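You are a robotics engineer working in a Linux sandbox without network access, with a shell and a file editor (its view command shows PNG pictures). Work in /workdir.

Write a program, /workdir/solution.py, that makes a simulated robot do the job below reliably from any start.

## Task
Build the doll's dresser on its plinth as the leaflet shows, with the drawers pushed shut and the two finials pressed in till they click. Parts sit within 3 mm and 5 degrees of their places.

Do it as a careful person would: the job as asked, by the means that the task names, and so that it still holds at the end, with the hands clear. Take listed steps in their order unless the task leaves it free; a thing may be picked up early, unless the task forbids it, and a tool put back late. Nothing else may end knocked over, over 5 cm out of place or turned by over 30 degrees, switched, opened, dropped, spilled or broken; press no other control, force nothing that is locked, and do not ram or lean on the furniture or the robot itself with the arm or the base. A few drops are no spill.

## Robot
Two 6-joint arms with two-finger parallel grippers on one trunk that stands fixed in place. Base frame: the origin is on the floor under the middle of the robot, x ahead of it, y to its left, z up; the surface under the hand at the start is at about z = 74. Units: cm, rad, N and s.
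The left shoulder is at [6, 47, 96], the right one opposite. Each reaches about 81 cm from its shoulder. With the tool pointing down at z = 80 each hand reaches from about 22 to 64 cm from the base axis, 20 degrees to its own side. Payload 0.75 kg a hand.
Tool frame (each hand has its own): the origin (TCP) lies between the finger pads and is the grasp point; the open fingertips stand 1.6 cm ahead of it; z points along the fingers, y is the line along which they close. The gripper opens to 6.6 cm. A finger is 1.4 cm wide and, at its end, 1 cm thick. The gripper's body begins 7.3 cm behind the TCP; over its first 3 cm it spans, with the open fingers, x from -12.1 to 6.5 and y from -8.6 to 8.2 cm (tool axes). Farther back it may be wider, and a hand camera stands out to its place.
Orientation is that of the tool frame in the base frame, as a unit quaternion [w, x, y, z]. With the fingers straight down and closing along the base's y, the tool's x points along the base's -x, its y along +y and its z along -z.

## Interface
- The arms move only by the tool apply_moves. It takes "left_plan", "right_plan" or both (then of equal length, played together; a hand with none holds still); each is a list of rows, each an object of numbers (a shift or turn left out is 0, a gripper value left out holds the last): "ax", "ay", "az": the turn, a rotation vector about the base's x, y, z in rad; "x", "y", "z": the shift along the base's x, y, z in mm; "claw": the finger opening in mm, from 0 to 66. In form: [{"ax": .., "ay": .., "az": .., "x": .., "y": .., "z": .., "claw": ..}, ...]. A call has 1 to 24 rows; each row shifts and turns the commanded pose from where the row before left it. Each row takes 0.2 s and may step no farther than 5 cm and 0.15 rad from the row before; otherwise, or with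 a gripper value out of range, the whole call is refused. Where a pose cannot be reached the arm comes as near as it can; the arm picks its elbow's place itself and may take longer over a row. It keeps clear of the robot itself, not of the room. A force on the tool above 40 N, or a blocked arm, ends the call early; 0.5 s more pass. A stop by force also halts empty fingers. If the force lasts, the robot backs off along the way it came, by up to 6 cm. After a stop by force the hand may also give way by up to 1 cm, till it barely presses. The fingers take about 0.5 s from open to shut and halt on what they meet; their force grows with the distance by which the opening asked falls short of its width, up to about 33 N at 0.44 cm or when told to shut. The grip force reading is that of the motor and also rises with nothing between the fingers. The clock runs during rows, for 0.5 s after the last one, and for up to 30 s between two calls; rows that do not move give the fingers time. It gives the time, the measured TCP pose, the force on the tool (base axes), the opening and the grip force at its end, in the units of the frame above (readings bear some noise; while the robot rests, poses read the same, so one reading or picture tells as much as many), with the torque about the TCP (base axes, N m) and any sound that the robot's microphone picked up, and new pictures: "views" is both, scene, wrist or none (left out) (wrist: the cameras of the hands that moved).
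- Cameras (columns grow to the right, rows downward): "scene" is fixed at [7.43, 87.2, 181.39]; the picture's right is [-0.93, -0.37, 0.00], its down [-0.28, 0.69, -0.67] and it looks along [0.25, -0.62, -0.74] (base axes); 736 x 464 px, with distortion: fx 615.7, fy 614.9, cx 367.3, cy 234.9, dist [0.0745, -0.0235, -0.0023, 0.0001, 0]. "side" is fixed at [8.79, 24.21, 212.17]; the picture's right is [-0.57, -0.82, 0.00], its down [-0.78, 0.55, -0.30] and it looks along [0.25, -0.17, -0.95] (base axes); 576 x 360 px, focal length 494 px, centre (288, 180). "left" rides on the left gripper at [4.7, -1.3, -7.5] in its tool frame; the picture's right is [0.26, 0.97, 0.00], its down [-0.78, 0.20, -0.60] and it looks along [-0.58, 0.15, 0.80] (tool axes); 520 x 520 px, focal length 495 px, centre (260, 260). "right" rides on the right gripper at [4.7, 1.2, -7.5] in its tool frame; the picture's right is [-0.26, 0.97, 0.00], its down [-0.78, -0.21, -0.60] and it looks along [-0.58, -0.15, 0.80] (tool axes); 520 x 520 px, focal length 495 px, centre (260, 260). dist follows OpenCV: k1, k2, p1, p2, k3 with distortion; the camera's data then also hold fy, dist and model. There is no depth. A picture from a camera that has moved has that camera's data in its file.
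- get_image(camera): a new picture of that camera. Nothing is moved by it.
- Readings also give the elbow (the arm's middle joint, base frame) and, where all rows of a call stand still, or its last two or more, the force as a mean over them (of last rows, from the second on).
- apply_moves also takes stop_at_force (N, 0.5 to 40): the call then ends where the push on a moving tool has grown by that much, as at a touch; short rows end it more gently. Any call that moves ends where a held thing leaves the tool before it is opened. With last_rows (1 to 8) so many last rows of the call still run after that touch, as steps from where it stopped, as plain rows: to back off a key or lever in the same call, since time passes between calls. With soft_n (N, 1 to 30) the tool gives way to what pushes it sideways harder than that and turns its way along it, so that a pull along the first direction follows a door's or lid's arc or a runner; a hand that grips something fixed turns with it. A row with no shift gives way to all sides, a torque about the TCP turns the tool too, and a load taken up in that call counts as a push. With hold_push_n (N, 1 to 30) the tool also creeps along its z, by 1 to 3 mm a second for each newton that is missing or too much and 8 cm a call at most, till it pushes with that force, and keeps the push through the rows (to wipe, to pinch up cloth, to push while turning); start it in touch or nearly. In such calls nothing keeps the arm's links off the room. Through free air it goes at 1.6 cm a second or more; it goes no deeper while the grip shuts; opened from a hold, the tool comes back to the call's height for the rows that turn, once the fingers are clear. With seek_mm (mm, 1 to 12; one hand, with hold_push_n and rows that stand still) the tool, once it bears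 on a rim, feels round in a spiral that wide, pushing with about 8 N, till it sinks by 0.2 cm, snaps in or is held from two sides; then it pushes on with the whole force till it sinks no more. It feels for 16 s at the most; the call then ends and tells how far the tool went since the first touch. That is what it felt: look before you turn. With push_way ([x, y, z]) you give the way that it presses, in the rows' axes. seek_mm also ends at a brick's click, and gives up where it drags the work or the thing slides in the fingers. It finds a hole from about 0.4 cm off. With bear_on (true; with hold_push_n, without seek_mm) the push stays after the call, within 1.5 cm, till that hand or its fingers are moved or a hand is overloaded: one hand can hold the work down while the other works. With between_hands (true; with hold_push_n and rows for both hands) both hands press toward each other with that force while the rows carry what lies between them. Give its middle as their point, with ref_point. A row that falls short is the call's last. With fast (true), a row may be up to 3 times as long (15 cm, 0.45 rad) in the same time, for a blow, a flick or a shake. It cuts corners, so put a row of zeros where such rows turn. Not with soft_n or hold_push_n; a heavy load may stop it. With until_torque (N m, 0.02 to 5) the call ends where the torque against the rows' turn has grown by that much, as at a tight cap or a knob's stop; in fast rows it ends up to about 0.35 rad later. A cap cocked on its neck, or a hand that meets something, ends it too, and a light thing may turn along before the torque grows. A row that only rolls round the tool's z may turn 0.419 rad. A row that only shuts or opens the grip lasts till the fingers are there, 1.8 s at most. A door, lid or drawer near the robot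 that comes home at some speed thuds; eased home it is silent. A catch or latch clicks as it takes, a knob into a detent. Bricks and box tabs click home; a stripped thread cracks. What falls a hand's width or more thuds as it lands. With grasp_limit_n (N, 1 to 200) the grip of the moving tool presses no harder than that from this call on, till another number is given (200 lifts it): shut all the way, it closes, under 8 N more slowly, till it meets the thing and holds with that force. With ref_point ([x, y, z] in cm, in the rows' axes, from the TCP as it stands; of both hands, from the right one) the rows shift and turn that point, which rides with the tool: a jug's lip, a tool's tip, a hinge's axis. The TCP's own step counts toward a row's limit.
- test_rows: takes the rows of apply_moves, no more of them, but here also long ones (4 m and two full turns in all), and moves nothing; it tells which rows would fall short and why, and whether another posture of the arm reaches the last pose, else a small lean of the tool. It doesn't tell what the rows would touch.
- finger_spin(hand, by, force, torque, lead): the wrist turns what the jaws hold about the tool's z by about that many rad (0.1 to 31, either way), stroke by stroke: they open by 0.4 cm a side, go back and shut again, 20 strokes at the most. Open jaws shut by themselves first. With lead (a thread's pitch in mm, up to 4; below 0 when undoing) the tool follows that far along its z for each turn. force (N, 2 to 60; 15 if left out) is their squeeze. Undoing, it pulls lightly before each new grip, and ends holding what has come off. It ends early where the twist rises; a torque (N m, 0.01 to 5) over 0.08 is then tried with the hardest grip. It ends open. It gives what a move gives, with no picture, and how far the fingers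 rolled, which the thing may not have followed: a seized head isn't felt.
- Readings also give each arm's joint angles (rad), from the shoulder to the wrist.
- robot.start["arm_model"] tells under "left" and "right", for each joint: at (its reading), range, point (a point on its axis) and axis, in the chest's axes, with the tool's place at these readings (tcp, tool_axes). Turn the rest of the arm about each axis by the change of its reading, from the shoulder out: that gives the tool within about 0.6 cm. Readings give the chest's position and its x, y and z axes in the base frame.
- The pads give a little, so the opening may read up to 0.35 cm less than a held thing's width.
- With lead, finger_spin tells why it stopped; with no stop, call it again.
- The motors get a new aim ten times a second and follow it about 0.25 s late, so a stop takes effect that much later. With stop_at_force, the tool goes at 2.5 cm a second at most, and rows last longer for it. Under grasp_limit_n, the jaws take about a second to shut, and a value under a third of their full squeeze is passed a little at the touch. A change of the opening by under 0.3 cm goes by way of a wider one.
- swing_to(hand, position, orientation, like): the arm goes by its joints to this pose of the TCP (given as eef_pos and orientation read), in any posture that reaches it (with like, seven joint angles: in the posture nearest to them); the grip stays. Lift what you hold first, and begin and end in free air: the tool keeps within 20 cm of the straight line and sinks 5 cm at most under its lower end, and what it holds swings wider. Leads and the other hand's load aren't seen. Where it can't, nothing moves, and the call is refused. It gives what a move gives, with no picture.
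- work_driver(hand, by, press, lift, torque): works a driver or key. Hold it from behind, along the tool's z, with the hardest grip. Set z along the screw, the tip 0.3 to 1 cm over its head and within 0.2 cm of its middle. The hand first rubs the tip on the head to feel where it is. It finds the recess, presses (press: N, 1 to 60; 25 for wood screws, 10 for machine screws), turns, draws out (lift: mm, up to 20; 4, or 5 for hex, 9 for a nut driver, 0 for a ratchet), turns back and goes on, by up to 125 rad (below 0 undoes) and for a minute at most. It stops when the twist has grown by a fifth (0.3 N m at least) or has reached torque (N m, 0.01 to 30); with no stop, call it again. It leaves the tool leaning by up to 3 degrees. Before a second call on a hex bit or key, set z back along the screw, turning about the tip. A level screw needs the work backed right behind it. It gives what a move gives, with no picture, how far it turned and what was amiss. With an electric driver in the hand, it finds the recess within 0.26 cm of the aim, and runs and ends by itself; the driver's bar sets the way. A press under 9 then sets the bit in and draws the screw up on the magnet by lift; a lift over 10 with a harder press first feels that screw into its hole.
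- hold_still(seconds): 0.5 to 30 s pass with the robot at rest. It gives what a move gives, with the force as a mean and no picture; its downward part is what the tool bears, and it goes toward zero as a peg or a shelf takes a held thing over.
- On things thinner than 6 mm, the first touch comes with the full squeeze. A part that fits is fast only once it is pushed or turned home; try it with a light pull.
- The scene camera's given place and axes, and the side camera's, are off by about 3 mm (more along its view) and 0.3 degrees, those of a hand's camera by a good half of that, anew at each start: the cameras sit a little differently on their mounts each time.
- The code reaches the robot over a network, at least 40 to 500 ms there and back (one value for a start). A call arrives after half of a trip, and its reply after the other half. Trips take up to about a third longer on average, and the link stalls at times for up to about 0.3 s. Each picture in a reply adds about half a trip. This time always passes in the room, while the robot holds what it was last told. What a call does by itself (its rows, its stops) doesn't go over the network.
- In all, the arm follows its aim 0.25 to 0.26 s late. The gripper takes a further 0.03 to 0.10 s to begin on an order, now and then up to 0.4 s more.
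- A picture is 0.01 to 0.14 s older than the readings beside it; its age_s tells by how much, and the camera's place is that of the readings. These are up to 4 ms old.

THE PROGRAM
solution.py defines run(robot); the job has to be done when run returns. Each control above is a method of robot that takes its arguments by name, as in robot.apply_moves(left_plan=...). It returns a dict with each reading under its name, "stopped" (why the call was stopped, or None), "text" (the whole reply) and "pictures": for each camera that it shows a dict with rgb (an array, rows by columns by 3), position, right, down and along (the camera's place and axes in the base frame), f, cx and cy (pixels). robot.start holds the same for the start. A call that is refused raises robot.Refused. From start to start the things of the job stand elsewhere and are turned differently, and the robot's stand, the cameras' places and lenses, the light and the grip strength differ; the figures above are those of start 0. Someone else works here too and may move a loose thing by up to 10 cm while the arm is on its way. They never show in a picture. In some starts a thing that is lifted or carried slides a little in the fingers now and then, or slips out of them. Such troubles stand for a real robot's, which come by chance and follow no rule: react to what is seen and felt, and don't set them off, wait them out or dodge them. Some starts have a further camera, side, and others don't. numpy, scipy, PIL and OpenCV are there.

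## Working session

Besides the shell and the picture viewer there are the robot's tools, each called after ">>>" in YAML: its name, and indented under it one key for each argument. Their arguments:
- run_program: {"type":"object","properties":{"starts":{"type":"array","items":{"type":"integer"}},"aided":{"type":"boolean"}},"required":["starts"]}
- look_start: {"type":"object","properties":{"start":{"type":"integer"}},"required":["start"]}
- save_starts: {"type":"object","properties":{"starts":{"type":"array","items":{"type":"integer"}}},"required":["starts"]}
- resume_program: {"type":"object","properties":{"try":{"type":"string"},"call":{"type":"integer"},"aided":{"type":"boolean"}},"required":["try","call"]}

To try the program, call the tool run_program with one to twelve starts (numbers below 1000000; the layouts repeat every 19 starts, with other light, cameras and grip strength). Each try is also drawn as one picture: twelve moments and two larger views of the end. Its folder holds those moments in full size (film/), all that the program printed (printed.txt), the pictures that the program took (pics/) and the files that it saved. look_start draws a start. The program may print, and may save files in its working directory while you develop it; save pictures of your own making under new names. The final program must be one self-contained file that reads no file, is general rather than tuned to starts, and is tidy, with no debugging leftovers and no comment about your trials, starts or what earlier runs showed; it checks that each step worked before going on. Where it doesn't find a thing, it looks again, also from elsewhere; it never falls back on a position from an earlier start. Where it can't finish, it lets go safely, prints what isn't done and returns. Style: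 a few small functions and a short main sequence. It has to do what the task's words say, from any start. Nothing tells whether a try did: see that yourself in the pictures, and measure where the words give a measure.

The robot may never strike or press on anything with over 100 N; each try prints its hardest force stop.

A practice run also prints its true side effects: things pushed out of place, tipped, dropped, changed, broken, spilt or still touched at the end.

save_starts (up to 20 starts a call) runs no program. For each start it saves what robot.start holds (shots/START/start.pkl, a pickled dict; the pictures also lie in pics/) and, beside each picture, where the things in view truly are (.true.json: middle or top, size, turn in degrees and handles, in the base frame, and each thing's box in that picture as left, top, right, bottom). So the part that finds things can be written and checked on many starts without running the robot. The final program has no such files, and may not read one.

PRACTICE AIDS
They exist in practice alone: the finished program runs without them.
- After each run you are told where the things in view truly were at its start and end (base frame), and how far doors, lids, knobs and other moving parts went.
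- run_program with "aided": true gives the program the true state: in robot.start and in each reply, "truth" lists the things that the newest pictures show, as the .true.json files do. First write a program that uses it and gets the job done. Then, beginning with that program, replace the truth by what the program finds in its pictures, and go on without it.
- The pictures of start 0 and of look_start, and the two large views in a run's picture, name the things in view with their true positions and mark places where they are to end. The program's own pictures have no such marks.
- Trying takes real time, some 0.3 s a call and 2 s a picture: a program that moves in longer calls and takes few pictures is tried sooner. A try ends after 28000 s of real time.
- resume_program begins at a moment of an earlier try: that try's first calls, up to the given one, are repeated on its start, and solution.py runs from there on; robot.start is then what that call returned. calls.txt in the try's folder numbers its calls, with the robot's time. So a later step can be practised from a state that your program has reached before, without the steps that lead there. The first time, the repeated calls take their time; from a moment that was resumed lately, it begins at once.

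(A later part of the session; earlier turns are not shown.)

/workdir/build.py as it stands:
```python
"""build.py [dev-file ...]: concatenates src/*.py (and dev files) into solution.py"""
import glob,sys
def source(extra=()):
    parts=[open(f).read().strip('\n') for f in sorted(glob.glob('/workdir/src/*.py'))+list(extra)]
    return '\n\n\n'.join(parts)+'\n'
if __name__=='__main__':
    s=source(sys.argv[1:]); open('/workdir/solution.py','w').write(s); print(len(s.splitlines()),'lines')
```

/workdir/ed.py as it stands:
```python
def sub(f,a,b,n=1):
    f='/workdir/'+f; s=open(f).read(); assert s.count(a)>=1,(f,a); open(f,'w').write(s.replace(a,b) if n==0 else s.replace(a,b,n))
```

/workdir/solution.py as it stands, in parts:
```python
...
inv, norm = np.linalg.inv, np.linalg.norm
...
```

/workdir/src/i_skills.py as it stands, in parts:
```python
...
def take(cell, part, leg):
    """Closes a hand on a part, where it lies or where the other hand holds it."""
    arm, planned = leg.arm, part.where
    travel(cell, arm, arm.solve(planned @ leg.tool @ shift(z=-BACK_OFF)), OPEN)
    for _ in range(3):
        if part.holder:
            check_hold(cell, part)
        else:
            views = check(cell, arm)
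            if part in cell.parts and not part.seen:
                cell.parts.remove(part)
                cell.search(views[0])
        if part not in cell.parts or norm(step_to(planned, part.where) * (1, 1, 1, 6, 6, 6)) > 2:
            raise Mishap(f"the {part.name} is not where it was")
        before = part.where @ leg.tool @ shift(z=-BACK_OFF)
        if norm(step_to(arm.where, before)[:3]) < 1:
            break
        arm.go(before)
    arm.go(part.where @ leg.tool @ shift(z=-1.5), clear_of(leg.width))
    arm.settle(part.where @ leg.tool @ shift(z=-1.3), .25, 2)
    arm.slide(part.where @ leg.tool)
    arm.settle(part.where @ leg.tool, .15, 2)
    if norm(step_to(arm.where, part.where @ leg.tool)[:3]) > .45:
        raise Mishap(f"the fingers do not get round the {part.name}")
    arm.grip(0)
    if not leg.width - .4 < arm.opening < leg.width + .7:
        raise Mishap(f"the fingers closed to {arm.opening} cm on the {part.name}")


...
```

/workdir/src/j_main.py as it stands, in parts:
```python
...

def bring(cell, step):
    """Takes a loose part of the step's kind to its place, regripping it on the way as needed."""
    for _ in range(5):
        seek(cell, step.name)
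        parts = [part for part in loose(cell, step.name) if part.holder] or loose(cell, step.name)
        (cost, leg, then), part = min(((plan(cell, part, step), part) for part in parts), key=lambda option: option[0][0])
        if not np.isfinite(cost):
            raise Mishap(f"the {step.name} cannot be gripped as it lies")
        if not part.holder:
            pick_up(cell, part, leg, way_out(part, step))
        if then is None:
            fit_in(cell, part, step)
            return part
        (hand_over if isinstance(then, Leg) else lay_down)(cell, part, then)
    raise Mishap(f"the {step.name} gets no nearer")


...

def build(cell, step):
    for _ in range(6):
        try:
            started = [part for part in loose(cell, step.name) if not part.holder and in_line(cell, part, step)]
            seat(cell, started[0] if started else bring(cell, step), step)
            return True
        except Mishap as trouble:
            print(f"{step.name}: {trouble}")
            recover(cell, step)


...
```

```bash
cd /workdir; (OMP_NUM_THREADS=1 python3 tmp/t2.py 0 6 > tmp/o0 2>&1 & OMP_NUM_THREADS=1 python3 tmp/t2.py 2 4 > tmp/o1 2>&1; wait); cut -c1-330 tmp/o0 tmp/o1
```

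```text
0 cupboard side  0.6 L[w0.6 at [0.  0.  2.6] z[ 0.6  0.  -0.8] cam[0.8 0.  0.6]] (1s)
0 cupboard side  0.4 L[w0.6 at [0.  0.  2.6] z[ 0.6  0.  -0.8] cam[0.8 0.  0.6]] (1s)
0 cupboard side  0.3 L[w0.6 at [0.  0.  2.6] z[ 0.2  0.  -1. ] cam[1.  0.  0.2]] (0s)
0 drawer shelf   5.6 R[w4.5 at [ 0.  -4.5  0.3] z[ 0.   0.2 -1. ] cam[0.  1.  0.2]] >down [-17.   2.   0.] yaw 0 up[0. 0. 1.]> L[w4.5 at [0.  1.5 0.3] z[ 0.  -0.2 -1. ] cam[ 0.  -1.   0.2]] (1s)
0 worktop        3.2 R[w5.8 at [ 0.  -4.   0.2] z[ 0.   0.8 -0.6] cam[0.  0.6 0.8]] (0s)
0 back panel     1.4 L[w0.5 at [0.  3.5 3. ] z[ 0.  -0.9 -0.5] cam[ 0.  -0.5  0.9]] (0s)
0 red drawer     0.4 L[w5.5 at [-1.2  0.   0.5] z[ 0.3  0.  -0.9] cam[0.9 0.  0.3]] (0s)
0 red drawer     0.2 L[w5.5 at [-1.2  0.   0.5] z[ 0.6  0.  -0.8] cam[0.8 0.  0.6]] (0s)
0 blue drawer    1.9 R[w5.5 at [-1.2  0.   0.5] z[ 0.8  0.  -0.6] cam[-0.6  0.  -0.8]] (0s)
0 blue drawer    3.4 R[w5.5 at [-0.6  0.   0.5] z[ 0.3  0.  -0.9] cam[-0.9  0.  -0.3]] >down [-17.  -4.   2.] yaw 30 up[0. 0. 1.]> L[w5.5 at [-1.2  0.   0.5] z[ 0.2  0.  -1. ] cam[1.  0.  0.2]] (2s)
0 rack side      1.4 L[w0.6 at [-0.4  0.   2.6] z[ 0.6  0.  -0.8] cam[0.8 0.  0.6]] (1s)
0 rack side      0.6 L[w0.6 at [-0.4  0.   3.3] z[ 0.3  0.  -0.9] cam[-0.9  0.  -0.3]] (0s)
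0 plate shelf    4.2 R[w2.4 at [ 0.  -5.   0.3] z[ 0.   0.6 -0.8] cam[0.  0.8 0.6]] >hand> L[w0.6 at [-0.6  0.   0. ] z[ 1.  -0.2 -0. ] cam[-0.2 -1.  -0. ]] (1s)
0 plate shelf    3.9 L[w2.4 at [0. 5. 0.] z[ 0.  -0.3 -0.9] cam[ 0.   0.9 -0.3]] >hand> R[w0.6 at [-0.6  0.   0. ] z[0.9 0.5 0. ] cam[-0.5  0.9  0. ]] (1s)
0 cornice        0.9 L[w3.7 at [0.  0.  0.2] z[ 0.  -0.6 -0.8] cam[ 0.  -0.8  0.6]] (0s)
0 finial         4.6 R[w1.4 at [0.  0.  0.5] z[ 0.9  0.  -0.5] cam[-0.5  0.  -0.9]] >down [-17.  -1.   1.] yaw -150 up[-1.  0.  0.]> L[w1.4 at [0.  0.  0.4] z[ 0.9  0.  -0.3] cam[0.3 0.  0.9]] (3s)
0 finial         4.6 R[w1.4 at [0.  0.  0.5] z[ 0.9  0.  -0.5] cam[-0.5  0.  -0.9]] >down [-17.  -1.   1.] yaw -150 up[-1.  0.  0.]> L[w1.4 at [0.  0.  0.4] z[ 0.9  0.  -0.3] cam[0.3 0.  0.9]] (1s)
6 cupboard side  0.4 L[w0.6 at [0.  0.  2.6] z[ 0.8  0.  -0.6] cam[0.6 0.  0.8]] (1s)
6 cupboard side  0.4 L[w0.6 at [0.  0.  2.6] z[ 0.3  0.  -0.9] cam[-0.9  0.  -0.3]] (0s)
6 cupboard side  0.3 L[w0.6 at [0.  0.  2.6] z[ 0.2  0.  -1. ] cam[-1.   0.  -0.2]] (0s)
6 drawer shelf   inf  FAIL (0s)
6 worktop        inf  FAIL (0s)
6 back panel     inf  FAIL (0s)
6 red drawer     0.3 L[w5.5 at [-1.2  0.   0.5] z[ 0.3  0.  -0.9] cam[0.9 0.  0.3]] (2s)
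6 red drawer     3.4 L[w5.5 at [0.6 0.  0.5] z[ 0.  0. -1.] cam[-1.  0. -0.]] >down [-17.  -4.   2.] yaw 0 up[0. 0. 1.]> L[w5.5 at [-1.2  0.   0.5] z[ 0.3  0.  -0.9] cam[0.9 0.  0.3]] (2s)
6 blue drawer    3.8 R[w5.5 at [-1.2  0.   0.5] z[ 0.5  0.  -0.9] cam[-0.9  0.  -0.5]] >down [-17.  -4.   3.] yaw -150 up[-1.  0.  0.]> L[w5.5 at [-1.2  0.   0.5] z[ 0.5  0.  -0.9] cam[-0.9  0.  -0.5]] (3s)
6 blue drawer    3.8 R[w5.5 at [-1.2  0.   0.5] z[ 0.5  0.  -0.9] cam[-0.9  0.  -0.5]] >down [-17.  -4.   3.] yaw -150 up[-1.  0.  0.]> L[w5.5 at [-1.2  0.   0.5] z[ 0.5  0.  -0.9] cam[-0.9  0.  -0.5]] (1s)
6 rack side      7.1 L[w0.6 at [-0.4  0.   3.3] z[ 0.3  0.  -0.9] cam[-0.9  0.  -0.3]] >hand> R[w0.6 at [ 0.4  0.  -2.5] z[-1.   0.  -0.2] cam[-0.2  0.   1. ]] >hand> L[w0.6 at [-0.4  0.   3.3] z[ 0.5 -0.  -0.9] cam[ 0.9 -0.   0.5]] (3s)
6 rack side      0.5 L[w0.6 at [-0.4  0.   2.6] z[ 0.2  0.  -1. ] cam[-1.   0.  -0.2]] (0s)
6 plate shelf    4.2 R[w2.4 at [ 0.  -5.   0.3] z[ 0.   0.6 -0.8] cam[0.  0.8 0.6]] >hand> L[w0.6 at [-0.6  0.   0. ] z[ 1.  -0.2 -0. ] cam[-0.2 -1.  -0. ]] (1s)
6 plate shelf    6.8 L[w2.4 at [0. 0. 0.] z[ 0.  -0.2 -1. ] cam[ 0.   1.  -0.2]] >hand> R[w2.4 at [ 0.   5.  -0.3] z[ 0.  -0.9  0.3] cam[ 0.  -0.3 -0.9]] >hand> L[w0.6 at [-0.7  0.   0. ] z[ 1.   0.2 -0. ] cam[ 0.2 -1.  -0. ]] (1s)
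6 cornice        0.4 L[w3.7 at [0.  0.  0.2] z[ 0.  -0.6 -0.8] cam[ 0.  -0.8  0.6]] (0s)
6 finial         4.6 R[w1.4 at [0.  0.  0.4] z[ 0.5  0.  -0.9] cam[-0.9  0.  -0.5]] >down [-17.  -7.   1.] yaw -150 up[-1.  0.  0.]> L[w1.4 at [0.  0.  0.4] z[ 0.9  0.  -0.3] cam[0.3 0.  0.9]] (1s)
6 finial         4.9 R[w1.4 at [0.  0.  0.4] z[ 0.6  0.  -0.8] cam[-0.8  0.  -0.6]] >down [-17.  -7.   1.] yaw -150 up[-1.  0.  0.]> L[w1.4 at [0.  0.  0.4] z[ 0.9  0.  -0.3] cam[0.3 0.  0.9]] (1s)
2 cupboard side  1.2 L[w0.6 at [-1.4  0.   2.6] z[ 0.6  0.  -0.8] cam[-0.8  0.  -0.6]] (1s)
2 cupboard side  0.4 L[w0.6 at [0.  0.  2.6] z[ 0.5  0.  -0.9] cam[0.9 0.  0.5]] (1s)
2 cupboard side  0.3 L[w0.6 at [0.  0.  2.6] z[ 0.2  0.  -1. ] cam[1.  0.  0.2]] (0s)
2 drawer shelf   1.5 R[w4.5 at [ 0.  -1.5  0.3] z[ 0.   0.3 -0.9] cam[ 0.  -0.9 -0.3]] (0s)
2 worktop        0.5 R[w5.8 at [0.  0.  0.1] z[ 0.   0.5 -0.9] cam[0.  0.9 0.5]] (0s)
2 back panel     1.0 L[w0.5 at [0.  0.  6.5] z[ 0.  -0.6 -0.8] cam[ 0.  -0.8  0.6]] (0s)
2 red drawer     1.6 L[w5.5 at [-1.2  0.   0.5] z[ 0.2  0.  -1. ] cam[1.  0.  0.2]] (1s)
2 red drawer     0.2 L[w5.5 at [-1.2  0.   0.5] z[ 0.5  0.  -0.9] cam[0.9 0.  0.5]] (0s)
2 blue drawer    0.2 R[w5.5 at [-1.2  0.   0.5] z[ 0.5  0.  -0.9] cam[0.9 0.  0.5]] (1s)
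2 blue drawer    0.8 R[w5.5 at [-1.2  0.   0.5] z[ 0.6  0.  -0.8] cam[0.8 0.  0.6]] (0s)
2 rack side      1.9 L[w0.6 at [-0.4  0.   2.6] z[ 0.8  0.  -0.6] cam[-0.6  0.  -0.8]] (1s)
2 rack side      0.4 L[w0.6 at [-0.4  0.   2.6] z[ 0.2  0.  -1. ] cam[1.  0.  0.2]] (0s)
2 plate shelf    4.2 R[w2.4 at [ 0.  -5.   0.3] z[ 0.   0.6 -0.8] cam[0.  0.8 0.6]] >hand> L[w0.6 at [-0.6  0.   0. ] z[ 1.  -0.2 -0. ] cam[-0.2 -1.  -0. ]] (1s)
2 plate shelf    3.7 L[w2.4 at [0.  5.  0.3] z[ 0.  -0.5 -0.9] cam[ 0.   0.9 -0.5]] >hand> R[w0.6 at [-0.6 -0.   0. ] z[0.9 0.3 0. ] cam[-0.3  0.9  0. ]] (0s)
2 cornice        0.3 R[w3.7 at [0.  0.  0.2] z[ 0.   0.6 -0.8] cam[0.  0.8 0.6]] (0s)
2 finial         0.6 R[w1.4 at [0.  0.  0.4] z[ 0.6  0.  -0.8] cam[0.8 0.  0.6]] (0s)
2 finial         5.1 R[w1.4 at [0.  0.  0.4] z[ 0.8  0.  -0.6] cam[-0.6  0.  -0.8]] >down [-17.   4.   1.] yaw -90 up[-1.  0.  0.]> L[w1.4 at [0.  0.  0.4] z[ 1.   0.  -0.2] cam[0.2 0.  1. ]] (1s)
4 cupboard side  0.3 L[w0.6 at [0.  0.  2.6] z[ 0.  0. -1.] cam[1. 0. 0.]] (1s)
4 cupboard side  0.3 L[w0.6 at [0.  0.  2.6] z[-0.2  0.  -1. ] cam[-1.   0.   0.2]] (0s)
4 cupboard side  0.3 L[w0.6 at [0.  0.  2.6] z[-0.2  0.  -1. ] cam[-1.   0.   0.2]] (0s)
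4 drawer shelf   0.6 L[w4.5 at [0.  1.5 0.3] z[ 0.  -0.3 -0.9] cam[ 0.   0.9 -0.3]] (0s)
4 worktop        2.1 L[w5.8 at [0.  4.  0.1] z[ 0.  -0.5 -0.9] cam[ 0.   0.9 -0.5]] (0s)
4 back panel     0.6 L[w0.5 at [0.  0.  6.5] z[ 0.  -0.3 -0.9] cam[ 0.   0.9 -0.3]] (0s)
4 red drawer     0.3 L[w5.5 at [-1.2  0.   0.5] z[ 0.3  0.  -0.9] cam[0.9 0.  0.3]] (0s)
4 red drawer     0.3 L[w5.5 at [-1.2  0.   0.5] z[ 0.3  0.  -0.9] cam[0.9 0.  0.3]] (0s)
4 blue drawer    3.6 R[w5.5 at [-1.2  0.   0.5] z[ 0.5  0.  -0.9] cam[-0.9  0.  -0.5]] >down [-17.  -4.   2.] yaw 90 up[0. 0. 1.]> L[w5.5 at [-1.2  0.   0.5] z[ 0.3  0.  -0.9] cam[0.9 0.  0.3]] (3s)
4 blue drawer    3.5 R[w5.5 at [-1.2  0.   0.5] z[ 0.5  0.  -0.9] cam[0.9 0.  0.5]] >down [-17.  -4.   2.] yaw 90 up[0. 0. 1.]> L[w5.5 at [-1.2  0.   0.5] z[ 0.3  0.  -0.9] cam[0.9 0.  0.3]] (1s)
4 rack side      0.5 L[w0.6 at [-0.4  0.   3.3] z[ 0.2  0.  -1. ] cam[-1.   0.  -0.2]] (0s)
4 rack side      0.4 L[w0.6 at [-0.4  0.   3.3] z[ 0.  0. -1.] cam[-1.  0. -0.]] (0s)
4 plate shelf    4.3 R[w2.4 at [ 0.  -5.   0.3] z[ 0.   0.3 -0.9] cam[ 0.  -0.9 -0.3]] >hand> L[w0.6 at [-0.6  0.   0. ] z[ 1.  -0.2 -0. ] cam[-0.2 -1.  -0. ]] (1s)
4 plate shelf    4.8 L[w2.4 at [0. 5. 0.] z[ 0.  -0.3 -0.9] cam[ 0.   0.9 -0.3]] >hand> R[w0.6 at [-0.7 -1.5  0. ] z[0.8 0.6 0. ] cam[-0.6  0.8  0. ]] (0s)
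4 cornice        0.0 L[w3.7 at [0.  0.  0.1] z[ 0.  -0.3 -0.9] cam[ 0.   0.9 -0.3]] (0s)
4 finial         4.7 R[w1.4 at [0.  0.  0.4] z[ 0.6  0.  -0.8] cam[0.8 0.  0.6]] >down [-11.  -7.   1.] yaw -150 up[-1.  0.  0.]> L[w1.4 at [0.  0.  0.4] z[ 0.9  0.  -0.3] cam[0.3 0.  0.9]] (1s)
4 finial         4.7 R[w1.4 at [0.  0.  0.4] z[ 0.6  0.  -0.8] cam[0.8 0.  0.6]] >down [-11.  -7.   1.] yaw -150 up[-1.  0.  0.]> L[w1.4 at [0.  0.  0.4] z[ 0.9  0.  -0.3] cam[0.3 0.  0.9]] (1s)
```

```bash
cd /workdir; python3 - <<'E'
from ed import sub
sub('src/j_main.py','''def build(cell, step):
    for _ in range(6):''','''def build(cell, step):
    for _ in range(ATTEMPTS):''')
sub('src/j_main.py','''def bring(cell, step):''','''ATTEMPTS = 6


def bring(cell, step):''')
sub('src/i_skills.py','''    arm, planned = leg.arm, part.where
''','''    arm, planned, name = leg.arm, part.where, part.name
''')
sub('src/i_skills.py','''        if part not in cell.parts or norm(''','''        if part not in cell.parts or part.name != name or norm(''')
E
echo 'ATTEMPTS = 2' > dev/few.py; python3 build.py dev/log.py dev/few.py; python3 -c "
import solution"
```

```text
1728 lines
```

>>> run_program:
  starts: [2,4,0,7,1,3]
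  aided: true

```text
start 2: the program ran to its end; ended at 175 s after 90 calls; force stops 1, the hardest at 41 N; side effects: dr shelf is still touched; dr side1 does not stay where it was left; dr side0 does not stay where it was left; dr side2 does not stay where it was left; picture: runs/009_start2/film.png
truly, at the start (base frame, cm): cupboard side middle [32.7, 15.0, 81.1], turned -90.0 degrees; cupboard side middle [32.7, 19.7, 81.1], turned -90.0 degrees; cupboard side middle [32.7, 24.4, 81.1], turned -90.0 degrees; drawer shelf middle [45.5, -15.7, 77.6], turned -90.0 degrees; dresser worktop middle [54.2, -15.7, 77.8], turned -90.0 degrees; back panel middle [55.8, 28.0, 85.0], turned -90.0 degrees; red doll drawer middle [37.1, 7.7, 78.0], turned 8.0 degrees; red doll drawer middle [39.8, 31.4, 78.0], turned 120.0 degrees; blue doll drawer middle [43.9, -27.6, 78.0], turned -105.0 degrees; blue doll drawer middle [30.6, -27.6, 78.0], turned 75.0 degrees; rack side middle [32.4, 29.5, 81.6], turned -90.0 degrees; rack side middle [32.4, 34.0, 81.6], turned -90.0 degrees; plate shelf middle [31.5, -15.7, 77.6], turned -90.0 degrees; plate shelf middle [49.9, 24.0, 77.6], turned -90.0 degrees; cornice middle [38.0, -15.7, 77.8], turned -90.0 degrees; finial middle [49.5, -28.3, 78.3], turned -90.0 degrees
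truly, at the end (base frame, cm): cupboard side middle [49.3, 4.3, 83.8], turned -90.0 degrees; cupboard side middle [49.4, -1.1, 85.6], turned -89.0 degrees; cupboard side middle [49.3, 10.3, 81.8], turned -90.0 degrees; drawer shelf middle [48.3, -1.9, 87.1], turned -94.0 degrees; dresser worktop middle [54.2, -15.7, 77.8], turned -90.0 degrees; back panel middle [55.8, 28.0, 85.0], turned -90.0 degrees; red doll drawer middle [37.1, 7.7, 78.0], turned 8.0 degrees; red doll drawer middle [39.8, 31.4, 78.0], turned 120.0 degrees; blue doll drawer middle [43.9, -27.6, 78.0], turned -105.0 degrees; blue doll drawer middle [30.6, -27.6, 78.0], turned 75.0 degrees; rack side middle [32.4, 29.5, 81.6], turned -90.0 degrees; rack side middle [32.4, 34.0, 81.6], turned -90.0 degrees; plate shelf middle [31.5, -15.7, 77.6], turned -90.0 degrees; plate shelf middle [49.9, 24.0, 77.6], turned -90.0 degrees; cornice middle [38.0, -15.7, 77.8], turned -90.0 degrees; finial middle [49.5, -28.3, 78.3], turned -90.0 degrees
1.1|-0.1 +0.1 +0.0 all 2397/2971
[79 150s]      cupboard side 321/439 togo -0.03 off +0.3 +0.5 -0.3|-0.0 +0.5 +0.0 changed +0.5 +0.4 +2.0|+0.1 +0.4 -0.2 true-est -0.2 -0.9 -0.0 yaw 0 tilt 0
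[79 150s] === STEP 3 drawer shelf
[79 150s] take drawer shelf at [ -3.5 -18.2   1.1] right w4.5 at [ 0.  -1.5  0.3] z[ 0.    0.34 -0.94] cam[ 0.  -0.9 -0.3]
[82 158s]  look19 r +1.3 +1.4 +2.1|+0.2 -0.4 +0.4 all 1064/1248
[82 158s]      drawer shelf 242/255 at [ -3.54 -18.23   1.1 ] [ 0.2 -0.1 -0. ] changed -0.4 -0.3 +0.0|+0.2 -0.1 -0.0 true-est -0.6 +0.3 -0.0 yaw 0 tilt 0
[83 160s]        r move -2.1 +5.1 -21.2 miss -0.9 -0.6 +0.6|-0.1 -0.3 -0.1 F [2.3, -0.1, 2.9] open 5.51/0.1 
[84 161s]        r move +0.9 +1.3 -2.5 miss -0.3 +0.6 -0.1|+0.2 +0.1 -0.1 F [-7.9, -3.7, 3.0] open 5.51/0.1 
[85 163s]        r move +0.4 +3.9 -12.1 miss +0.4 -0.3 +1.1|+0.1 -0.2 +0.1 F [-7.3, -3.5, 3.9] open 5.51/0.0 
[87 168s]        r move -0.0 -0.0 +27.0 miss +0.7 -0.2 -0.7|-0.1 -0.1 +0.1 F [2.0, 1.1, -6.2] open 4.37/33.3 
[87 168s] fit_in drawer shelf to [-0.35  0.    4.92]
[88 172s]    MISHAP in travel the right arm stopped: out of reach
[88 172s]    MISHAP in fit_in the right arm stopped: out of reach
drawer shelf: the right arm stopped: out of reach
[88 172s] recover 
[88 172s] fit_in drawer shelf to [-0.35  0.    4.92]
[90 175s]    !! apply_moves stopped in row 11 (right hand): the force on the tool passed its limit at 41 N (the readings are from after the stop) (hand on the other arm); the commanded pose is now the measured one ['stops so far: 1, the hardest at 41 N', 'stopped in row 11 (right hand): the force on the tool passed its limit at 41 N (the readings are from after the stop) (hand on the other arm); the commanded pose is now the measured one']
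[90 175s]    MISHAP in travel the right arm stopped: stopped in row 11 (right hand): the force on the tool passed its limit at 41 N (the readings are from after the stop) (hand on the other arm); the commanded pose is now the measured one
[90 175s]    MISHAP in fit_in the right arm stopped: stopped in row 11 (right hand): the force on the tool passed its limit at 41 N (the readings are from after the stop) (hand on the other arm); the commanded pose is now the measured one
drawer shelf: the right arm stopped: stopped in row 11 (right hand): the force on the tool passed its limit at 41 N (the readings are from after the stop) (hand on the other arm); the commanded pose is now the measured one
[90 175s] recover 
[90 175s] real 249 cpu 35

start 4: the program ran to its end; ended at 78 s after 36 calls; force stops 0; side effects: none; picture: runs/009_start4/film.png
truly, at the start (base frame, cm): cupboard side middle [32.7, 30.0, 81.1], turned -90.0 degrees; cupboard side middle [32.7, 34.7, 81.1], turned -90.0 degrees; cupboard side middle [32.7, 39.4, 81.1], turned -90.0 degrees; drawer shelf middle [45.5, -0.7, 77.6], turned -90.0 degrees; dresser worktop middle [54.2, -0.7, 77.8], turned -90.0 degrees; back panel middle [55.8, 43.0, 85.0], turned -90.0 degrees; red doll drawer middle [32.1, 20.6, 78.0], turned 40.0 degrees; red doll drawer middle [39.6, 35.6, 78.0], turned 0.0 degrees; blue doll drawer middle [40.5, -13.3, 78.0], turned -90.0 degrees; blue doll drawer middle [31.5, -13.3, 78.0], turned -90.0 degrees; rack side middle [32.4, 44.5, 81.6], turned -90.0 degrees; rack side middle [32.4, 49.0, 81.6], turned -90.0 degrees; plate shelf middle [31.5, -0.7, 77.6], turned -90.0 degrees; plate shelf middle [49.9, 39.0, 77.6], turned -90.0 degrees; cornice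 middle [38.0, -0.7, 77.8], turned -90.0 degrees; finial middle [49.5, -13.3, 78.3], turned -90.0 degrees
truly, at the end (base frame, cm): cupboard side middle [48.6, 11.3, 81.4], turned -90.0 degrees; cupboard side middle [32.7, 34.7, 81.1], turned -90.0 degrees; cupboard side middle [32.7, 39.4, 81.1], turned -90.0 degrees; drawer shelf middle [45.4, -0.7, 77.6], turned -90.0 degrees; dresser worktop middle [54.2, -0.7, 77.8], turned -90.0 degrees; back panel middle [55.8, 43.0, 85.0], turned -90.0 degrees; red doll drawer middle [32.1, 20.6, 78.0], turned 40.0 degrees; red doll drawer middle [39.6, 35.6, 78.0], turned 0.0 degrees; blue doll drawer middle [40.5, -13.3, 78.0], turned -90.0 degrees; blue doll drawer middle [31.5, -13.3, 78.0], turned -90.0 degrees; rack side middle [32.4, 44.5, 81.6], turned -90.0 degrees; rack side middle [32.4, 49.0, 81.6], turned -90.0 degrees; plate shelf middle [31.5, -0.7, 77.6], turned -90.0 degrees; plate shelf middle [49.9, 39.0, 77.6], turned -90.0 degrees; cornice middle [38.0, -0.7, 77.8], turned -90.0 degrees; finial middle [49.5, -13.3, 78.3], turned -90.0 degrees
miss -0.1 +0.1 -0.6|+0.2 +0.2 +0.1 F [-0.9, 0.7, -6.2] open 0.52/33.2 
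[16 51s] fit_in cupboard side to [-0.35 -6.2   4.9 ]
[20 59s]  look5 l -0.7 -0.8 -2.5|-0.1 +0.1 +0.1 r +2.4 -0.0 -1.4|-0.1 -0.2 -0.3 all 1636/2008
[20 59s]      cupboard side 239/448 togo 1.92 off -1.3 -0.5 +19.2|+0.3 +0.4 +0.5 changed -0.2 +0.1 -0.9|+0.0 -0.1 -0.4 true-est -0.5 -0.8 +0.9 yaw 0 tilt 0
[21 62s]        l move +1.0 +0.7 -5.7 miss -0.3 -0.3 -1.4|+0.2 -0.1 -0.1 F [13.6, -12.7, -0.9] open 0.52/33.3 
[22 63s]        l move +0.3 +0.3 +1.4 miss +0.0 -0.5 -1.4|+0.1 -0.2 -0.2 F [5.5, -4.9, -2.8] open 0.52/32.1 
[23 64s]        l move -0.0 +0.5 +1.4 miss -0.9 -1.3 -0.8|-0.1 +0.1 -0.0 F [-0.2, -0.1, -4.7] open 0.52/32.9 
[24 66s]        l move +0.9 +1.3 -8.7 miss -0.6 -0.5 -1.4|+0.0 -0.1 -0.1 F [2.2, -3.0, 3.0] open 0.52/33.1 push 1.5
[26 66s]  look6 l -0.1 +0.8 -0.1|+0.2 -0.0 -0.0 r -0.9 -0.4 -1.8|-0.2 +0.2 +0.0 all 1605/1978
[26 66s]      cupboard side 216/423 togo 0.24 off -0.4 -0.0 +2.4|-0.0 -0.1 -0.3 changed -0.2 +0.1 +0.1|-0.2 +0.0 +0.1 true-est +0.0 -0.5 +0.7 yaw -1 tilt 0
[27 69s]        l move +0.5 -0.0 -2.4 miss -0.5 +0.0 -0.9|+0.1 +0.0 -0.2 F [-1.8, 2.2, 5.4] open 0.52/33.0 push 3.0
[29 69s]  look7 l +0.1 -0.0 +0.6|-0.0 -0.1 +0.1 r -0.3 +0.0 -0.6|-0.1 +0.0 -0.0 all 1617/1960
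[29 69s]      cupboard side 217/410 togo -0.02 off -0.2 -0.0 -0.2|+0.1 -0.3 -0.1 changed +0.1 -0.0 -0.1|+0.0 +0.2 -0.1 true-est -0.2 -0.6 +0.3 yaw 0 tilt 0
[29 69s] let_go 
[31 74s]        l move -0.1 -0.0 +12.0 miss -0.1 +0.6 -0.3|+0.2 +0.1 -0.0 F [1.9, -0.6, -4.7] open 1.62/0.0 
[32 76s]        l move -0.1 -0.1 +23.0 miss +0.5 -0.2 +0.4|+0.0 -0.0 +0.0 F [0.1, -0.4, -5.9] open 1.62/0.1 
[32 76s] seat 
[34 76s]  look8 l +0.2 +0.4 -0.9|+0.0 +0.3 -0.1 r -0.6 -0.2 -0.9|-0.1 +0.1 +0.0 all 1635/2088
[34 76s]      cupboard side 188/475 togo 0.12 off +0.5 +0.3 +1.2|-0.0 -0.0 -0.1 changed +0.7 +0.3 +1.5|-0.1 +0.2 -0.0 true-est -0.9 -0.9 -1.1 yaw 0 tilt 0
[34 76s]    MISHAP in seat the cupboard side is not in its joints
cupboard side: the cupboard side is not in its joints
[34 76s] recover 
[34 76s] seat 
[36 76s]  look9 l +0.2 -0.2 +0.3|-0.1 +0.0 +0.0 r -0.1 +0.1 -0.4|-0.0 -0.0 -0.0 all 1676/2092
[36 76s]      cupboard side 216/481 togo 0.14 off +0.3 +0.3 +1.4|-0.1 +0.2 -0.1 changed -0.1 +0.0 +0.1|-0.1 +0.2 +0.0 true-est -0.8 -0.9 -1.3 yaw 0 tilt 0
[36 76s]    MISHAP in seat the cupboard side is not in its joints
cupboard side: the cupboard side is not in its joints
[36 76s] recover 
[36 76s] real 114 cpu 25

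start 0: the program ran to its end; ended at 204 s after 114 calls; force stops 1, the hardest at 40 N; side effects: dr shelf is still touched; dr drawer0 is still touched; picture: runs/009_start0/film.png
truly, at the start (base frame, cm): cupboard side middle [37.7, 20.0, 81.1], turned -90.0 degrees; cupboard side middle [37.7, 24.7, 81.1], turned -90.0 degrees; cupboard side middle [37.7, 29.4, 81.1], turned -90.0 degrees; drawer shelf middle [50.5, -10.7, 77.6], turned -90.0 degrees; dresser worktop middle [59.2, -10.7, 77.8], turned -90.0 degrees; back panel middle [60.8, 33.0, 85.0], turned -90.0 degrees; red doll drawer middle [44.5, 11.7, 78.0], turned -108.0 degrees; red doll drawer middle [46.3, 29.0, 78.0], turned -63.0 degrees; blue doll drawer middle [45.5, -23.3, 78.0], turned -90.0 degrees; blue doll drawer middle [36.5, -23.3, 78.0], turned -90.0 degrees; rack side middle [37.4, 34.5, 81.6], turned -90.0 degrees; rack side middle [37.4, 39.0, 81.6], turned -90.0 degrees; plate shelf middle [36.5, -10.7, 77.6], turned -90.0 degrees; plate shelf middle [54.9, 29.0, 77.6], turned -90.0 degrees; cornice middle [43.0, -10.7, 77.8], turned -90.0 degrees; finial middle [54.5, -23.3, 78.3], turned -90.0 degrees
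truly, at the end (base frame, cm): cupboard side middle [53.7, 1.3, 81.4], turned -90.0 degrees; cupboard side middle [53.7, 7.5, 81.4], turned -90.0 degrees; cupboard side middle [53.7, 13.7, 81.4], turned -90.0 degrees; drawer shelf middle [41.4, 7.5, 78.6], turned -95.0 degrees; dresser worktop middle [59.3, -10.7, 77.8], turned -90.0 degrees; back panel middle [60.9, 33.0, 85.0], turned -90.0 degrees; red doll drawer middle [47.6, 8.8, 78.6], turned -91.0 degrees; red doll drawer middle [46.4, 29.0, 78.0], turned -63.0 degrees; blue doll drawer middle [45.6, -23.3, 78.0], turned -90.0 degrees; blue doll drawer middle [36.6, -23.3, 78.0], turned -90.0 degrees; rack side middle [37.5, 34.5, 81.6], turned -90.0 degrees; rack side middle [37.5, 39.0, 81.6], turned -90.0 degrees; plate shelf middle [36.6, -10.7, 77.6], turned -90.0 degrees; plate shelf middle [55.0, 29.0, 77.6], turned -90.0 degrees; cornice middle [43.2, -10.7, 77.8], turned -90.0 degrees; finial middle [54.6, -23.3, 78.3], turned -90.0 degrees
e commanded pose is now the measured one
drawer shelf: the left arm stopped: stopped in row 15 (left hand): the force on the tool passed its limit at 40 N (the readings are from after the stop) (hand on the other arm); the commanded pose is now the measured one
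[113 204s] recover 
[113 204s] fit_in drawer shelf to [-0.35  0.    4.92]
Traceback (most recent call last):
  File "solution.py", line 1721, in run
    globals().get('dev_run', _run)(Spy(robot))
    ~~~~~~~~~~~~~~~~~~~~~~~~~~~~~~^^^^^^^^^^^^
  File "solution.py", line 1556, in run
    if not build(cell, step):
           ~~~~~^^^^^^^^^^^^
  File "solution.py", line 1710, in build
    return _build(cell, step)
  File "solution.py", line 1543, in build
    seat(cell, started[0] if started else bring(cell, step), step)
                                          ~~~~~^^^^^^^^^^^^
  File "solution.py", line 1508, in bring
    fit_in(cell, part, step)
    ~~~~~~^^^^^^^^^^^^^^^^^^
  File "solution.py", line 1678, in outer
    return inner(*a, **k)
  File "solution.py", line 1446, in fit_in
    travel(cell, arm, arm.solve(shift(*-step.way * outside) @ step.goal @ inv(part.pose)))
    ~~~~~~^^^^^^^^^^^^^^^^^^^^^^^^^^^^^^^^^^^^^^^^^^^^^^^^^^^^^^^^^^^^^^^^^^^^^^^^^^^^^^^^
  File "solution.py", line 1678, in outer
    return inner(*a, **k)
  File "solution.py", line 1050, in travel
    arm.follow(path, opening=opening)
    ~~~~~~~~~~^^^^^^^^^^^^^^^^^^^^^^^
  File "solution.py", line 1660, in follow
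    reply = _follow(arm, path, force, opening, **k)
  File "solution.py", line 481, in follow
    reply = self.send(orders, opening)
  File "solution.py", line 457, in send
    self.get_in_step()
    ~~~~~~~~~~~~~~~~^^
  File "solution.py", line 440, in get_in_step
    self.read(self.robot.swing_to(
              ~~~~~~~~~~~~~~~~~~~^
  File "solution.py", line 1572, in call
    reply = getattr(self.r, name)(**k)
Refused: it found no way there; nothing moved

[113 204s] real 252 cpu 28

start 7: the program ran to its end; ended at 145 s after 84 calls; force stops 0; side effects: none; picture: runs/009_start7/film.png
truly, at the start (base frame, cm): cupboard side middle [37.7, 15.0, 81.1], turned -90.0 degrees; cupboard side middle [37.7, 19.7, 81.1], turned -90.0 degrees; cupboard side middle [37.7, 24.4, 81.1], turned -90.0 degrees; drawer shelf middle [50.5, -15.7, 77.6], turned -90.0 degrees; dresser worktop middle [59.2, -15.7, 77.8], turned -90.0 degrees; back panel middle [60.8, 28.0, 85.0], turned -90.0 degrees; red doll drawer middle [48.6, 18.9, 78.0], turned 0.0 degrees; red doll drawer middle [48.9, 32.5, 78.0], turned 174.0 degrees; blue doll drawer middle [45.5, -28.3, 78.0], turned -90.0 degrees; blue doll drawer middle [45.6, 4.0, 78.0], turned -92.0 degrees; rack side middle [37.4, 29.5, 81.6], turned -90.0 degrees; rack side middle [37.4, 34.0, 81.6], turned -90.0 degrees; plate shelf middle [36.5, -15.7, 77.6], turned -90.0 degrees; plate shelf middle [54.9, 24.0, 77.6], turned -90.0 degrees; cornice middle [43.0, -15.7, 77.8], turned -90.0 degrees; finial middle [54.5, -28.3, 78.3], turned -90.0 degrees
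truly, at the end (base frame, cm): cupboard side middle [53.6, -3.7, 81.4], turned -90.0 degrees; cupboard side middle [53.6, 2.5, 81.4], turned -90.0 degrees; cupboard side middle [53.6, 8.7, 81.4], turned -90.0 degrees; drawer shelf middle [50.4, -15.7, 77.6], turned -90.0 degrees; dresser worktop middle [59.2, -15.7, 77.8], turned -90.0 degrees; back panel middle [60.8, 28.0, 85.0], turned -90.0 degrees; red doll drawer middle [48.6, 18.9, 78.0], turned 0.0 degrees; red doll drawer middle [48.9, 32.5, 78.0], turned 174.0 degrees; blue doll drawer middle [45.5, -28.3, 78.0], turned -90.0 degrees; blue doll drawer middle [45.6, 4.0, 78.0], turned -92.0 degrees; rack side middle [37.4, 29.5, 81.6], turned -90.0 degrees; rack side middle [37.4, 34.0, 81.6], turned -90.0 degrees; plate shelf middle [36.5, -15.7, 77.6], turned -90.0 degrees; plate shelf middle [54.9, 24.0, 77.6], turned -90.0 degrees; cornice middle [43.0, -15.7, 77.8], turned -90.0 degrees; finial middle [54.5, -28.3, 78.3], turned -90.0 degrees
ss +0.6 -0.4 +0.7|+0.1 -0.5 -0.2 F [-2.0, 1.5, 2.5] open 1.62/0.1 
[62 112s]        l move +0.1 +0.4 -2.5 miss -0.6 +0.9 -1.3|+0.2 +0.3 +0.2 F [-2.3, 1.7, 0.8] open 1.62/0.0 
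[63 114s]        l move +5.0 -0.9 -10.9 miss +0.7 -0.3 -0.0|-0.1 -0.2 -0.2 F [-3.1, 2.6, 1.8] open 1.62/0.2 
[65 119s]        l move +0.0 -0.0 +33.0 miss +0.2 -0.0 -0.3|-0.1 +0.1 +0.6 F [-0.6, 0.0, -6.1] open 0.56/32.6 
[65 119s] fit_in cupboard side to [-0.35  6.2   4.9 ]
[69 126s]  look15 l +0.4 -2.1 +0.7|-0.1 +0.1 -0.1 r +0.2 +1.6 +3.1|+0.3 -0.2 +0.2 all 1948/2340
[69 126s]      cupboard side 250/331 togo 2.29 off +0.5 -1.8 +22.9|-0.2 +0.4 -0.0 changed -0.9 +0.1 -1.0|-0.1 -0.1 +0.1 true-est +0.9 +0.1 -0.2 yaw 0 tilt 0
[70 128s]        l move -0.7 +1.7 -9.5 miss +0.3 -0.8 +0.2|-0.2 +0.1 -0.1 F [5.4, -4.9, 1.6] open 0.56/32.8 
[71 130s]        l move -0.3 +0.8 -9.7 miss +0.2 -0.1 -0.0|-0.2 -0.1 -0.2 F [2.0, -0.6, 3.5] open 0.56/33.1 push 1.5
[73 130s]  look16 l -0.5 +0.1 -0.5|+0.1 +0.2 -0.1 r +0.6 +0.1 +0.3|+0.0 -0.2 -0.0 all 1830/2200
[73 130s]      cupboard side 231/304 togo 0.34 off -0.4 -0.1 +3.3|-0.2 +0.1 -0.3 changed -0.0 +0.0 +0.2|-0.0 +0.0 +0.0 true-est +0.6 +0.4 +0.5 yaw 0 tilt 0
[74 132s]        l move +0.3 -0.0 -3.4 miss -0.5 +0.1 -1.0|-0.1 +0.3 +0.1 F [-4.5, 5.0, 6.0] open 0.56/33.0 push 3.0
[76 132s]  look17 l +0.6 +0.1 +0.5|-0.1 +0.0 -0.0 r +0.1 +0.3 +0.1|+0.0 -0.0 +0.0 all 1826/2198
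[76 132s]      cupboard side 225/297 togo -0.04 off -0.2 +0.1 -0.4|-0.2 +0.3 +0.0 changed +0.0 -0.0 -0.1|+0.0 -0.0 +0.0 true-est +0.4 +0.2 +0.3 yaw 0 tilt 0
[76 132s] let_go 
[78 136s]        l move -4.0 +0.0 +11.3 miss -0.6 -0.8 +0.1|+0.1 +0.0 -0.1 F [13.2, -12.0, -2.2] open 1.52/0.0 
[79 138s]        l move -7.7 -0.0 +21.7 miss -0.8 -1.4 +0.1|-0.0 -0.1 -0.0 F [12.6, -12.3, -2.2] open 1.52/0.0 
[79 138s] seat 
[81 138s]  look18 l +0.1 +0.9 -0.8|+0.2 +0.1 +0.0 r +0.1 +0.5 +0.1|+0.0 -0.0 +0.0 all 2087/2493
[81 138s]      cupboard side 291/360 togo 0.00 off -0.1 -0.0 +0.0|-0.1 +0.7 +0.1 changed +0.2 -0.2 +0.4|+0.2 +0.4 +0.1 true-est +0.2 +0.4 -0.1 yaw 0 tilt 0
[81 138s] === STEP 3 drawer shelf
drawer shelf: the drawer shelf cannot be gripped as it lies
[81 138s] recover 
[83 143s]        l move -4.0 -0.1 +11.3 miss -0.2 -0.9 -1.6|+0.2 +0.1 -0.1 F [11.2, -10.2, -2.6] open 2.52/0.1 
[84 144s]        l move -7.5 -0.2 +21.7 miss -0.8 +0.1 -1.9|+0.4 +0.2 -0.0 F [5.7, -5.2, -4.1] open 2.52/0.1 
drawer shelf: the drawer shelf cannot be gripped as it lies
[84 144s] recover 
[84 144s] real 191 cpu 21

start 1: the program ran to its end; ended at 111 s after 58 calls; force stops 0; side effects: none; picture: runs/009_start1/film.png
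truly, at the start (base frame, cm): cupboard side middle [32.7, 20.0, 81.1], turned -90.0 degrees; cupboard side middle [32.7, 24.7, 81.1], turned -90.0 degrees; cupboard side middle [32.7, 29.4, 81.1], turned -90.0 degrees; drawer shelf middle [45.5, -10.7, 77.6], turned -90.0 degrees; dresser worktop middle [54.2, -10.7, 77.8], turned -90.0 degrees; back panel middle [55.8, 33.0, 85.0], turned -90.0 degrees; red doll drawer middle [38.9, 13.7, 78.0], turned 41.0 degrees; red doll drawer middle [43.4, 28.6, 78.0], turned 104.0 degrees; blue doll drawer middle [38.4, 2.2, 78.0], turned 56.0 degrees; blue doll drawer middle [31.5, -23.3, 78.0], turned -90.0 degrees; rack side middle [32.4, 34.5, 81.6], turned -90.0 degrees; rack side middle [32.4, 39.0, 81.6], turned -90.0 degrees; plate shelf middle [31.5, -10.7, 77.6], turned -90.0 degrees; plate shelf middle [49.9, 29.0, 77.6], turned -90.0 degrees; cornice middle [38.0, -10.7, 77.8], turned -90.0 degrees; finial middle [49.5, -23.3, 78.3], turned -90.0 degrees
truly, at the end (base frame, cm): cupboard side middle [48.6, 1.3, 81.4], turned -90.0 degrees; cupboard side middle [48.6, 7.6, 81.4], turned -90.0 degrees; cupboard side middle [32.6, 29.4, 81.1], turned -90.0 degrees; drawer shelf middle [45.4, -10.7, 77.6], turned -90.0 degrees; dresser worktop middle [54.2, -10.7, 77.8], turned -90.0 degrees; back panel middle [55.8, 33.0, 85.0], turned -90.0 degrees; red doll drawer middle [38.9, 13.7, 78.0], turned 40.0 degrees; red doll drawer middle [43.4, 28.6, 78.0], turned 104.0 degrees; blue doll drawer middle [38.4, 2.2, 78.0], turned 56.0 degrees; blue doll drawer middle [31.5, -23.3, 78.0], turned -90.0 degrees; rack side middle [32.4, 34.5, 81.6], turned -90.0 degrees; rack side middle [32.4, 39.0, 81.6], turned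 -90.0 degrees; plate shelf middle [31.5, -10.7, 77.6], turned -90.0 degrees; plate shelf middle [49.9, 29.0, 77.6], turned -90.0 degrees; cornice middle [38.0, -10.7, 77.8], turned -90.0 degrees; finial middle [49.5, -23.3, 78.3], turned -90.0 degrees
+0.5 -0.1|+0.2 -0.0 +0.4 F [-0.4, -0.3, -5.7] open 0.52/32.6 
[39 82s] fit_in cupboard side to [-0.35  0.    4.9 ]
[43 92s]  look9 l +0.3 -1.1 -1.0|-0.0 +0.1 -0.2 r +0.1 -2.0 +0.9|-0.7 +0.3 -0.3 all 2614/3330
[43 92s]      cupboard side 246/465 togo 2.14 off +0.5 -2.3 +21.4|-0.2 -0.0 +0.0 changed -0.5 +0.0 -0.3|+0.0 +0.2 -0.4 true-est +0.5 +0.1 -0.6 yaw 0 tilt 0
[44 96s]        l move -0.5 +2.2 -7.9 miss +1.2 -1.2 +3.2|+0.0 -0.3 +0.1 F [2.1, -3.0, 3.3] open 0.52/32.9 
[45 97s]        l move -1.2 +1.2 -3.2 miss +0.5 -0.9 +0.1|-0.1 -0.1 +0.1 F [9.9, -12.2, -0.9] open 0.52/33.5 
[46 99s]        l move -0.5 +0.9 -9.6 miss -0.2 -0.5 -1.2|-0.0 +0.1 +0.2 F [3.6, -4.2, 2.6] open 0.52/33.0 push 1.5
[48 99s]  look10 l +0.1 +0.8 +0.2|+0.2 +0.0 -0.0 r +0.3 -0.2 -0.4|-0.0 +0.1 -0.1 all 2536/3155
[48 99s]      cupboard side 247/426 togo 0.25 off -0.1 +0.3 +2.5|+0.2 +0.0 +0.3 changed -0.0 +0.0 +0.4|+0.0 +0.1 -0.1 true-est +0.1 -0.6 +0.3 yaw 0 tilt 0
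[49 102s]        l move +0.1 -0.1 -2.5 miss -0.4 +0.3 +0.5|+0.1 -0.0 +0.3 F [-0.5, 1.1, 2.0] open 0.52/32.5 push 3.0
[51 102s]  look11 l +0.1 -0.1 -0.3|+0.0 -0.0 -0.0 r +0.1 -0.1 -0.2|-0.0 +0.0 -0.0 all 2539/3166
[51 102s]      cupboard side 223/425 togo 0.05 off -0.2 +0.3 +0.5|+0.1 -0.0 +0.3 changed +0.0 +0.0 -0.3|-0.1 -0.0 -0.0 true-est +0.2 +0.3 -0.7 yaw 0 tilt 0
[51 102s] let_go 
[53 107s]        l move -2.0 -0.1 +11.8 miss +1.2 -0.1 +0.1|+0.2 -0.2 -0.0 F [4.6, -4.1, -5.5] open 1.65/0.1 
[54 109s]        l move -4.0 -0.2 +22.7 miss +1.9 -0.3 -0.1|-0.0 -0.1 +0.2 F [4.6, -3.7, -3.9] open 1.65/0.0 
[54 109s] seat 
[56 109s]  look12 l -0.2 -0.1 +0.6|-0.2 +0.1 +0.1 r +0.3 -0.2 -0.4|-0.0 +0.1 -0.1 all 2512/3219
[56 109s]      cupboard side 188/395 togo 0.28 off +0.5 +0.5 +2.8|-0.3 +0.6 -0.4 changed +0.6 +0.2 +2.4|-0.4 +0.6 -0.6 true-est -0.4 +0.1 -3.1 yaw 0 tilt 0
[56 109s] press cupboard side 3.0
[56 109s]    MISHAP in press no fingertip gets at the cupboard side
[56 109s]    MISHAP in seat no fingertip gets at the cupboard side
cupboard side: no fingertip gets at the cupboard side
[56 109s] recover 
[56 109s] seat 
[58 109s]  look13 l +0.0 -0.1 +0.5|-0.1 +0.0 +0.0 r +0.1 -0.0 -0.2|+0.0 +0.0 -0.0 all 2484/3227
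[58 109s]      cupboard side 184/417 togo 0.28 off +0.7 +0.7 +2.8|-0.2 +0.1 -0.3 changed +0.2 +0.1 -0.0|+0.1 -0.5 +0.0 true-est -0.6 -0.0 -3.0 yaw 0 tilt 0
[58 109s]    MISHAP in seat the cupboard side is not in its joints
cupboard side: the cupboard side is not in its joints
[58 109s] recover 
[58 109s] real 157 cpu 20

start 3: the program ran to its end; ended at 122 s after 47 calls; force stops 0; side effects: dr side1 is still touched; picture: runs/009_start3/film.png
truly, at the start (base frame, cm): cupboard side middle [37.7, 25.0, 81.1], turned -90.0 degrees; cupboard side middle [37.7, 29.7, 81.1], turned -90.0 degrees; cupboard side middle [37.7, 34.4, 81.1], turned -90.0 degrees; drawer shelf middle [50.5, -5.7, 77.6], turned -90.0 degrees; dresser worktop middle [59.2, -5.7, 77.8], turned -90.0 degrees; back panel middle [60.8, 38.0, 85.0], turned -90.0 degrees; red doll drawer middle [38.2, 8.0, 78.0], turned -173.0 degrees; red doll drawer middle [47.5, 41.3, 78.0], turned -117.0 degrees; blue doll drawer middle [45.5, -18.3, 78.0], turned -90.0 degrees; blue doll drawer middle [36.5, -18.3, 78.0], turned -90.0 degrees; rack side middle [37.4, 39.5, 81.6], turned -90.0 degrees; rack side middle [37.4, 44.0, 81.6], turned -90.0 degrees; plate shelf middle [36.5, -5.7, 77.6], turned -90.0 degrees; plate shelf middle [54.9, 34.0, 77.6], turned -90.0 degrees; cornice middle [43.0, -5.7, 77.8], turned -90.0 degrees; finial middle [54.5, -18.3, 78.3], turned -90.0 degrees
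truly, at the end (base frame, cm): cupboard side middle [53.6, 6.3, 81.4], turned -90.0 degrees; cupboard side middle [53.7, 12.4, 83.6], turned -90.0 degrees; cupboard side middle [37.6, 34.4, 81.1], turned -90.0 degrees; drawer shelf middle [50.4, -5.7, 77.6], turned -90.0 degrees; dresser worktop middle [59.2, -5.7, 77.8], turned -90.0 degrees; back panel middle [60.8, 38.0, 85.0], turned -90.0 degrees; red doll drawer middle [38.2, 8.0, 78.0], turned -173.0 degrees; red doll drawer middle [47.5, 41.3, 78.0], turned -117.0 degrees; blue doll drawer middle [45.5, -18.3, 78.0], turned -90.0 degrees; blue doll drawer middle [36.5, -18.3, 78.0], turned -90.0 degrees; rack side middle [37.4, 39.5, 81.6], turned -90.0 degrees; rack side middle [37.4, 44.0, 81.6], turned -90.0 degrees; plate shelf middle [36.5, -5.7, 77.6], turned -90.0 degrees; plate shelf middle [54.9, 34.0, 77.6], turned -90.0 degrees; cornice middle [43.0, -5.7, 77.8], turned -90.0 degrees; finial middle [54.5, -18.3, 78.3], turned -90.0 degrees
-0.0 -0.0 -0.0 r +0.0 -0.3 -0.7|-0.1 +0.0 -0.1 all 2153/2515
[27 75s]      cupboard side 256/317 togo -0.00 off +0.2 +0.6 -0.0|-0.5 +0.3 +0.2 changed +0.1 +0.1 -0.0|-0.1 +0.1 -0.1 true-est +0.0 -0.7 -0.0 yaw 0 tilt 0
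[27 75s] let_go 
[29 82s]        l move -7.6 +0.0 +9.3 miss -0.9 +0.1 +0.9|+0.1 -0.0 -0.2 F [9.2, -12.0, -4.8] open 1.52/0.0 
[30 84s]        l move -14.6 +0.1 +17.8 miss -0.3 +0.8 -0.6|+0.3 +0.0 -0.1 F [7.4, -9.3, -3.3] open 1.52/0.1 
[30 84s] seat 
[32 84s]  look8 l -0.5 -0.3 +0.6|-0.0 +0.0 -0.0 r -0.0 -0.5 -0.9|-0.1 +0.1 -0.1 all 2360/2771
[32 84s]      cupboard side 394/477 togo -0.03 off +0.1 +0.4 -0.3|-0.2 -0.1 +0.2 changed +0.0 -0.1 -0.3|+0.3 -0.4 -0.0 true-est +0.0 -0.6 +0.2 yaw 0 tilt 0
[32 84s] === STEP 1 cupboard side
[32 84s] take cupboard side at [-16.35  17.2    4.6 ] left w0.6 at [0.  0.  2.6] z[ 0.17  0.   -0.98] cam[1.  0.  0.2]
[34 91s]  look9 l -0.6 -1.1 -0.2|-0.2 +0.1 -0.3 all 502/608
[34 91s]      cupboard side 233/261 at [-16.39  17.2    4.6 ] [ 0.1  0.1 -0.1] changed -0.4 +0.0 -0.0|+0.1 +0.1 -0.1 true-est -0.1 -0.0 +0.0 yaw 0 tilt 0
[35 94s]        l move +4.6 +1.0 -20.0 miss -0.7 +0.3 +1.0|-0.2 -0.1 +0.1 F [1.3, -0.8, 3.5] open 1.62/0.1 
[36 96s]        l move +1.0 -0.3 -3.0 miss -0.2 +0.9 -0.1|+0.2 +0.0 +0.1 F [-5.5, 4.7, 1.3] open 1.62/0.0 
[37 98s]        l move +2.4 -0.9 -12.7 miss -1.1 +0.6 -0.2|+0.5 +0.2 -0.2 F [0.9, -0.1, 2.9] open 1.62/0.1 
[39 104s]        l move +0.0 -0.0 +33.0 miss -0.6 -0.8 +1.1|-0.1 +0.1 -0.1 F [-0.2, -0.4, -5.5] open 0.53/26.4 
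[39 104s] fit_in cupboard side to [-0.35  0.    4.9 ]
[43 111s]  look10 l +0.2 +1.9 -1.6|-0.1 +0.1 +0.3 r +0.3 +1.0 +3.8|+0.2 -0.3 +0.2 all 2086/2653
[43 111s]      cupboard side 178/410 togo 2.12 off +1.1 +0.3 +21.2|-0.2 -0.3 +0.2 changed +1.0 +0.0 -0.0|+0.0 +0.5 -0.1 true-est -0.1 -0.1 +0.6 yaw 0 tilt 0
[43 111s]    MISHAP in fit_in the cupboard side is not to be seen in the left hand
cupboard side: the cupboard side is not to be seen in the left hand
[43 111s] recover 
[43 111s] fit_in cupboard side to [-0.35  0.    4.9 ]
[47 121s]  look11 l +0.2 -0.3 +1.0|-0.1 -0.1 -0.0 r -0.6 -0.2 -0.1|-0.1 +0.1 +0.1 all 2082/2669
[47 121s]      cupboard side 179/425 togo 2.17 off +1.0 -0.5 +21.7|-0.2 -0.4 +0.0 changed +0.1 -0.0 -0.2|+0.0 +0.1 -0.1 true-est -0.0 -0.4 +0.2 yaw 0 tilt 0
[47 121s]    MISHAP in fit_in the cupboard side is not to be seen in the left hand
cupboard side: the cupboard side is not to be seen in the left hand
[47 121s] recover 
[47 121s] real 169 cpu 34
```

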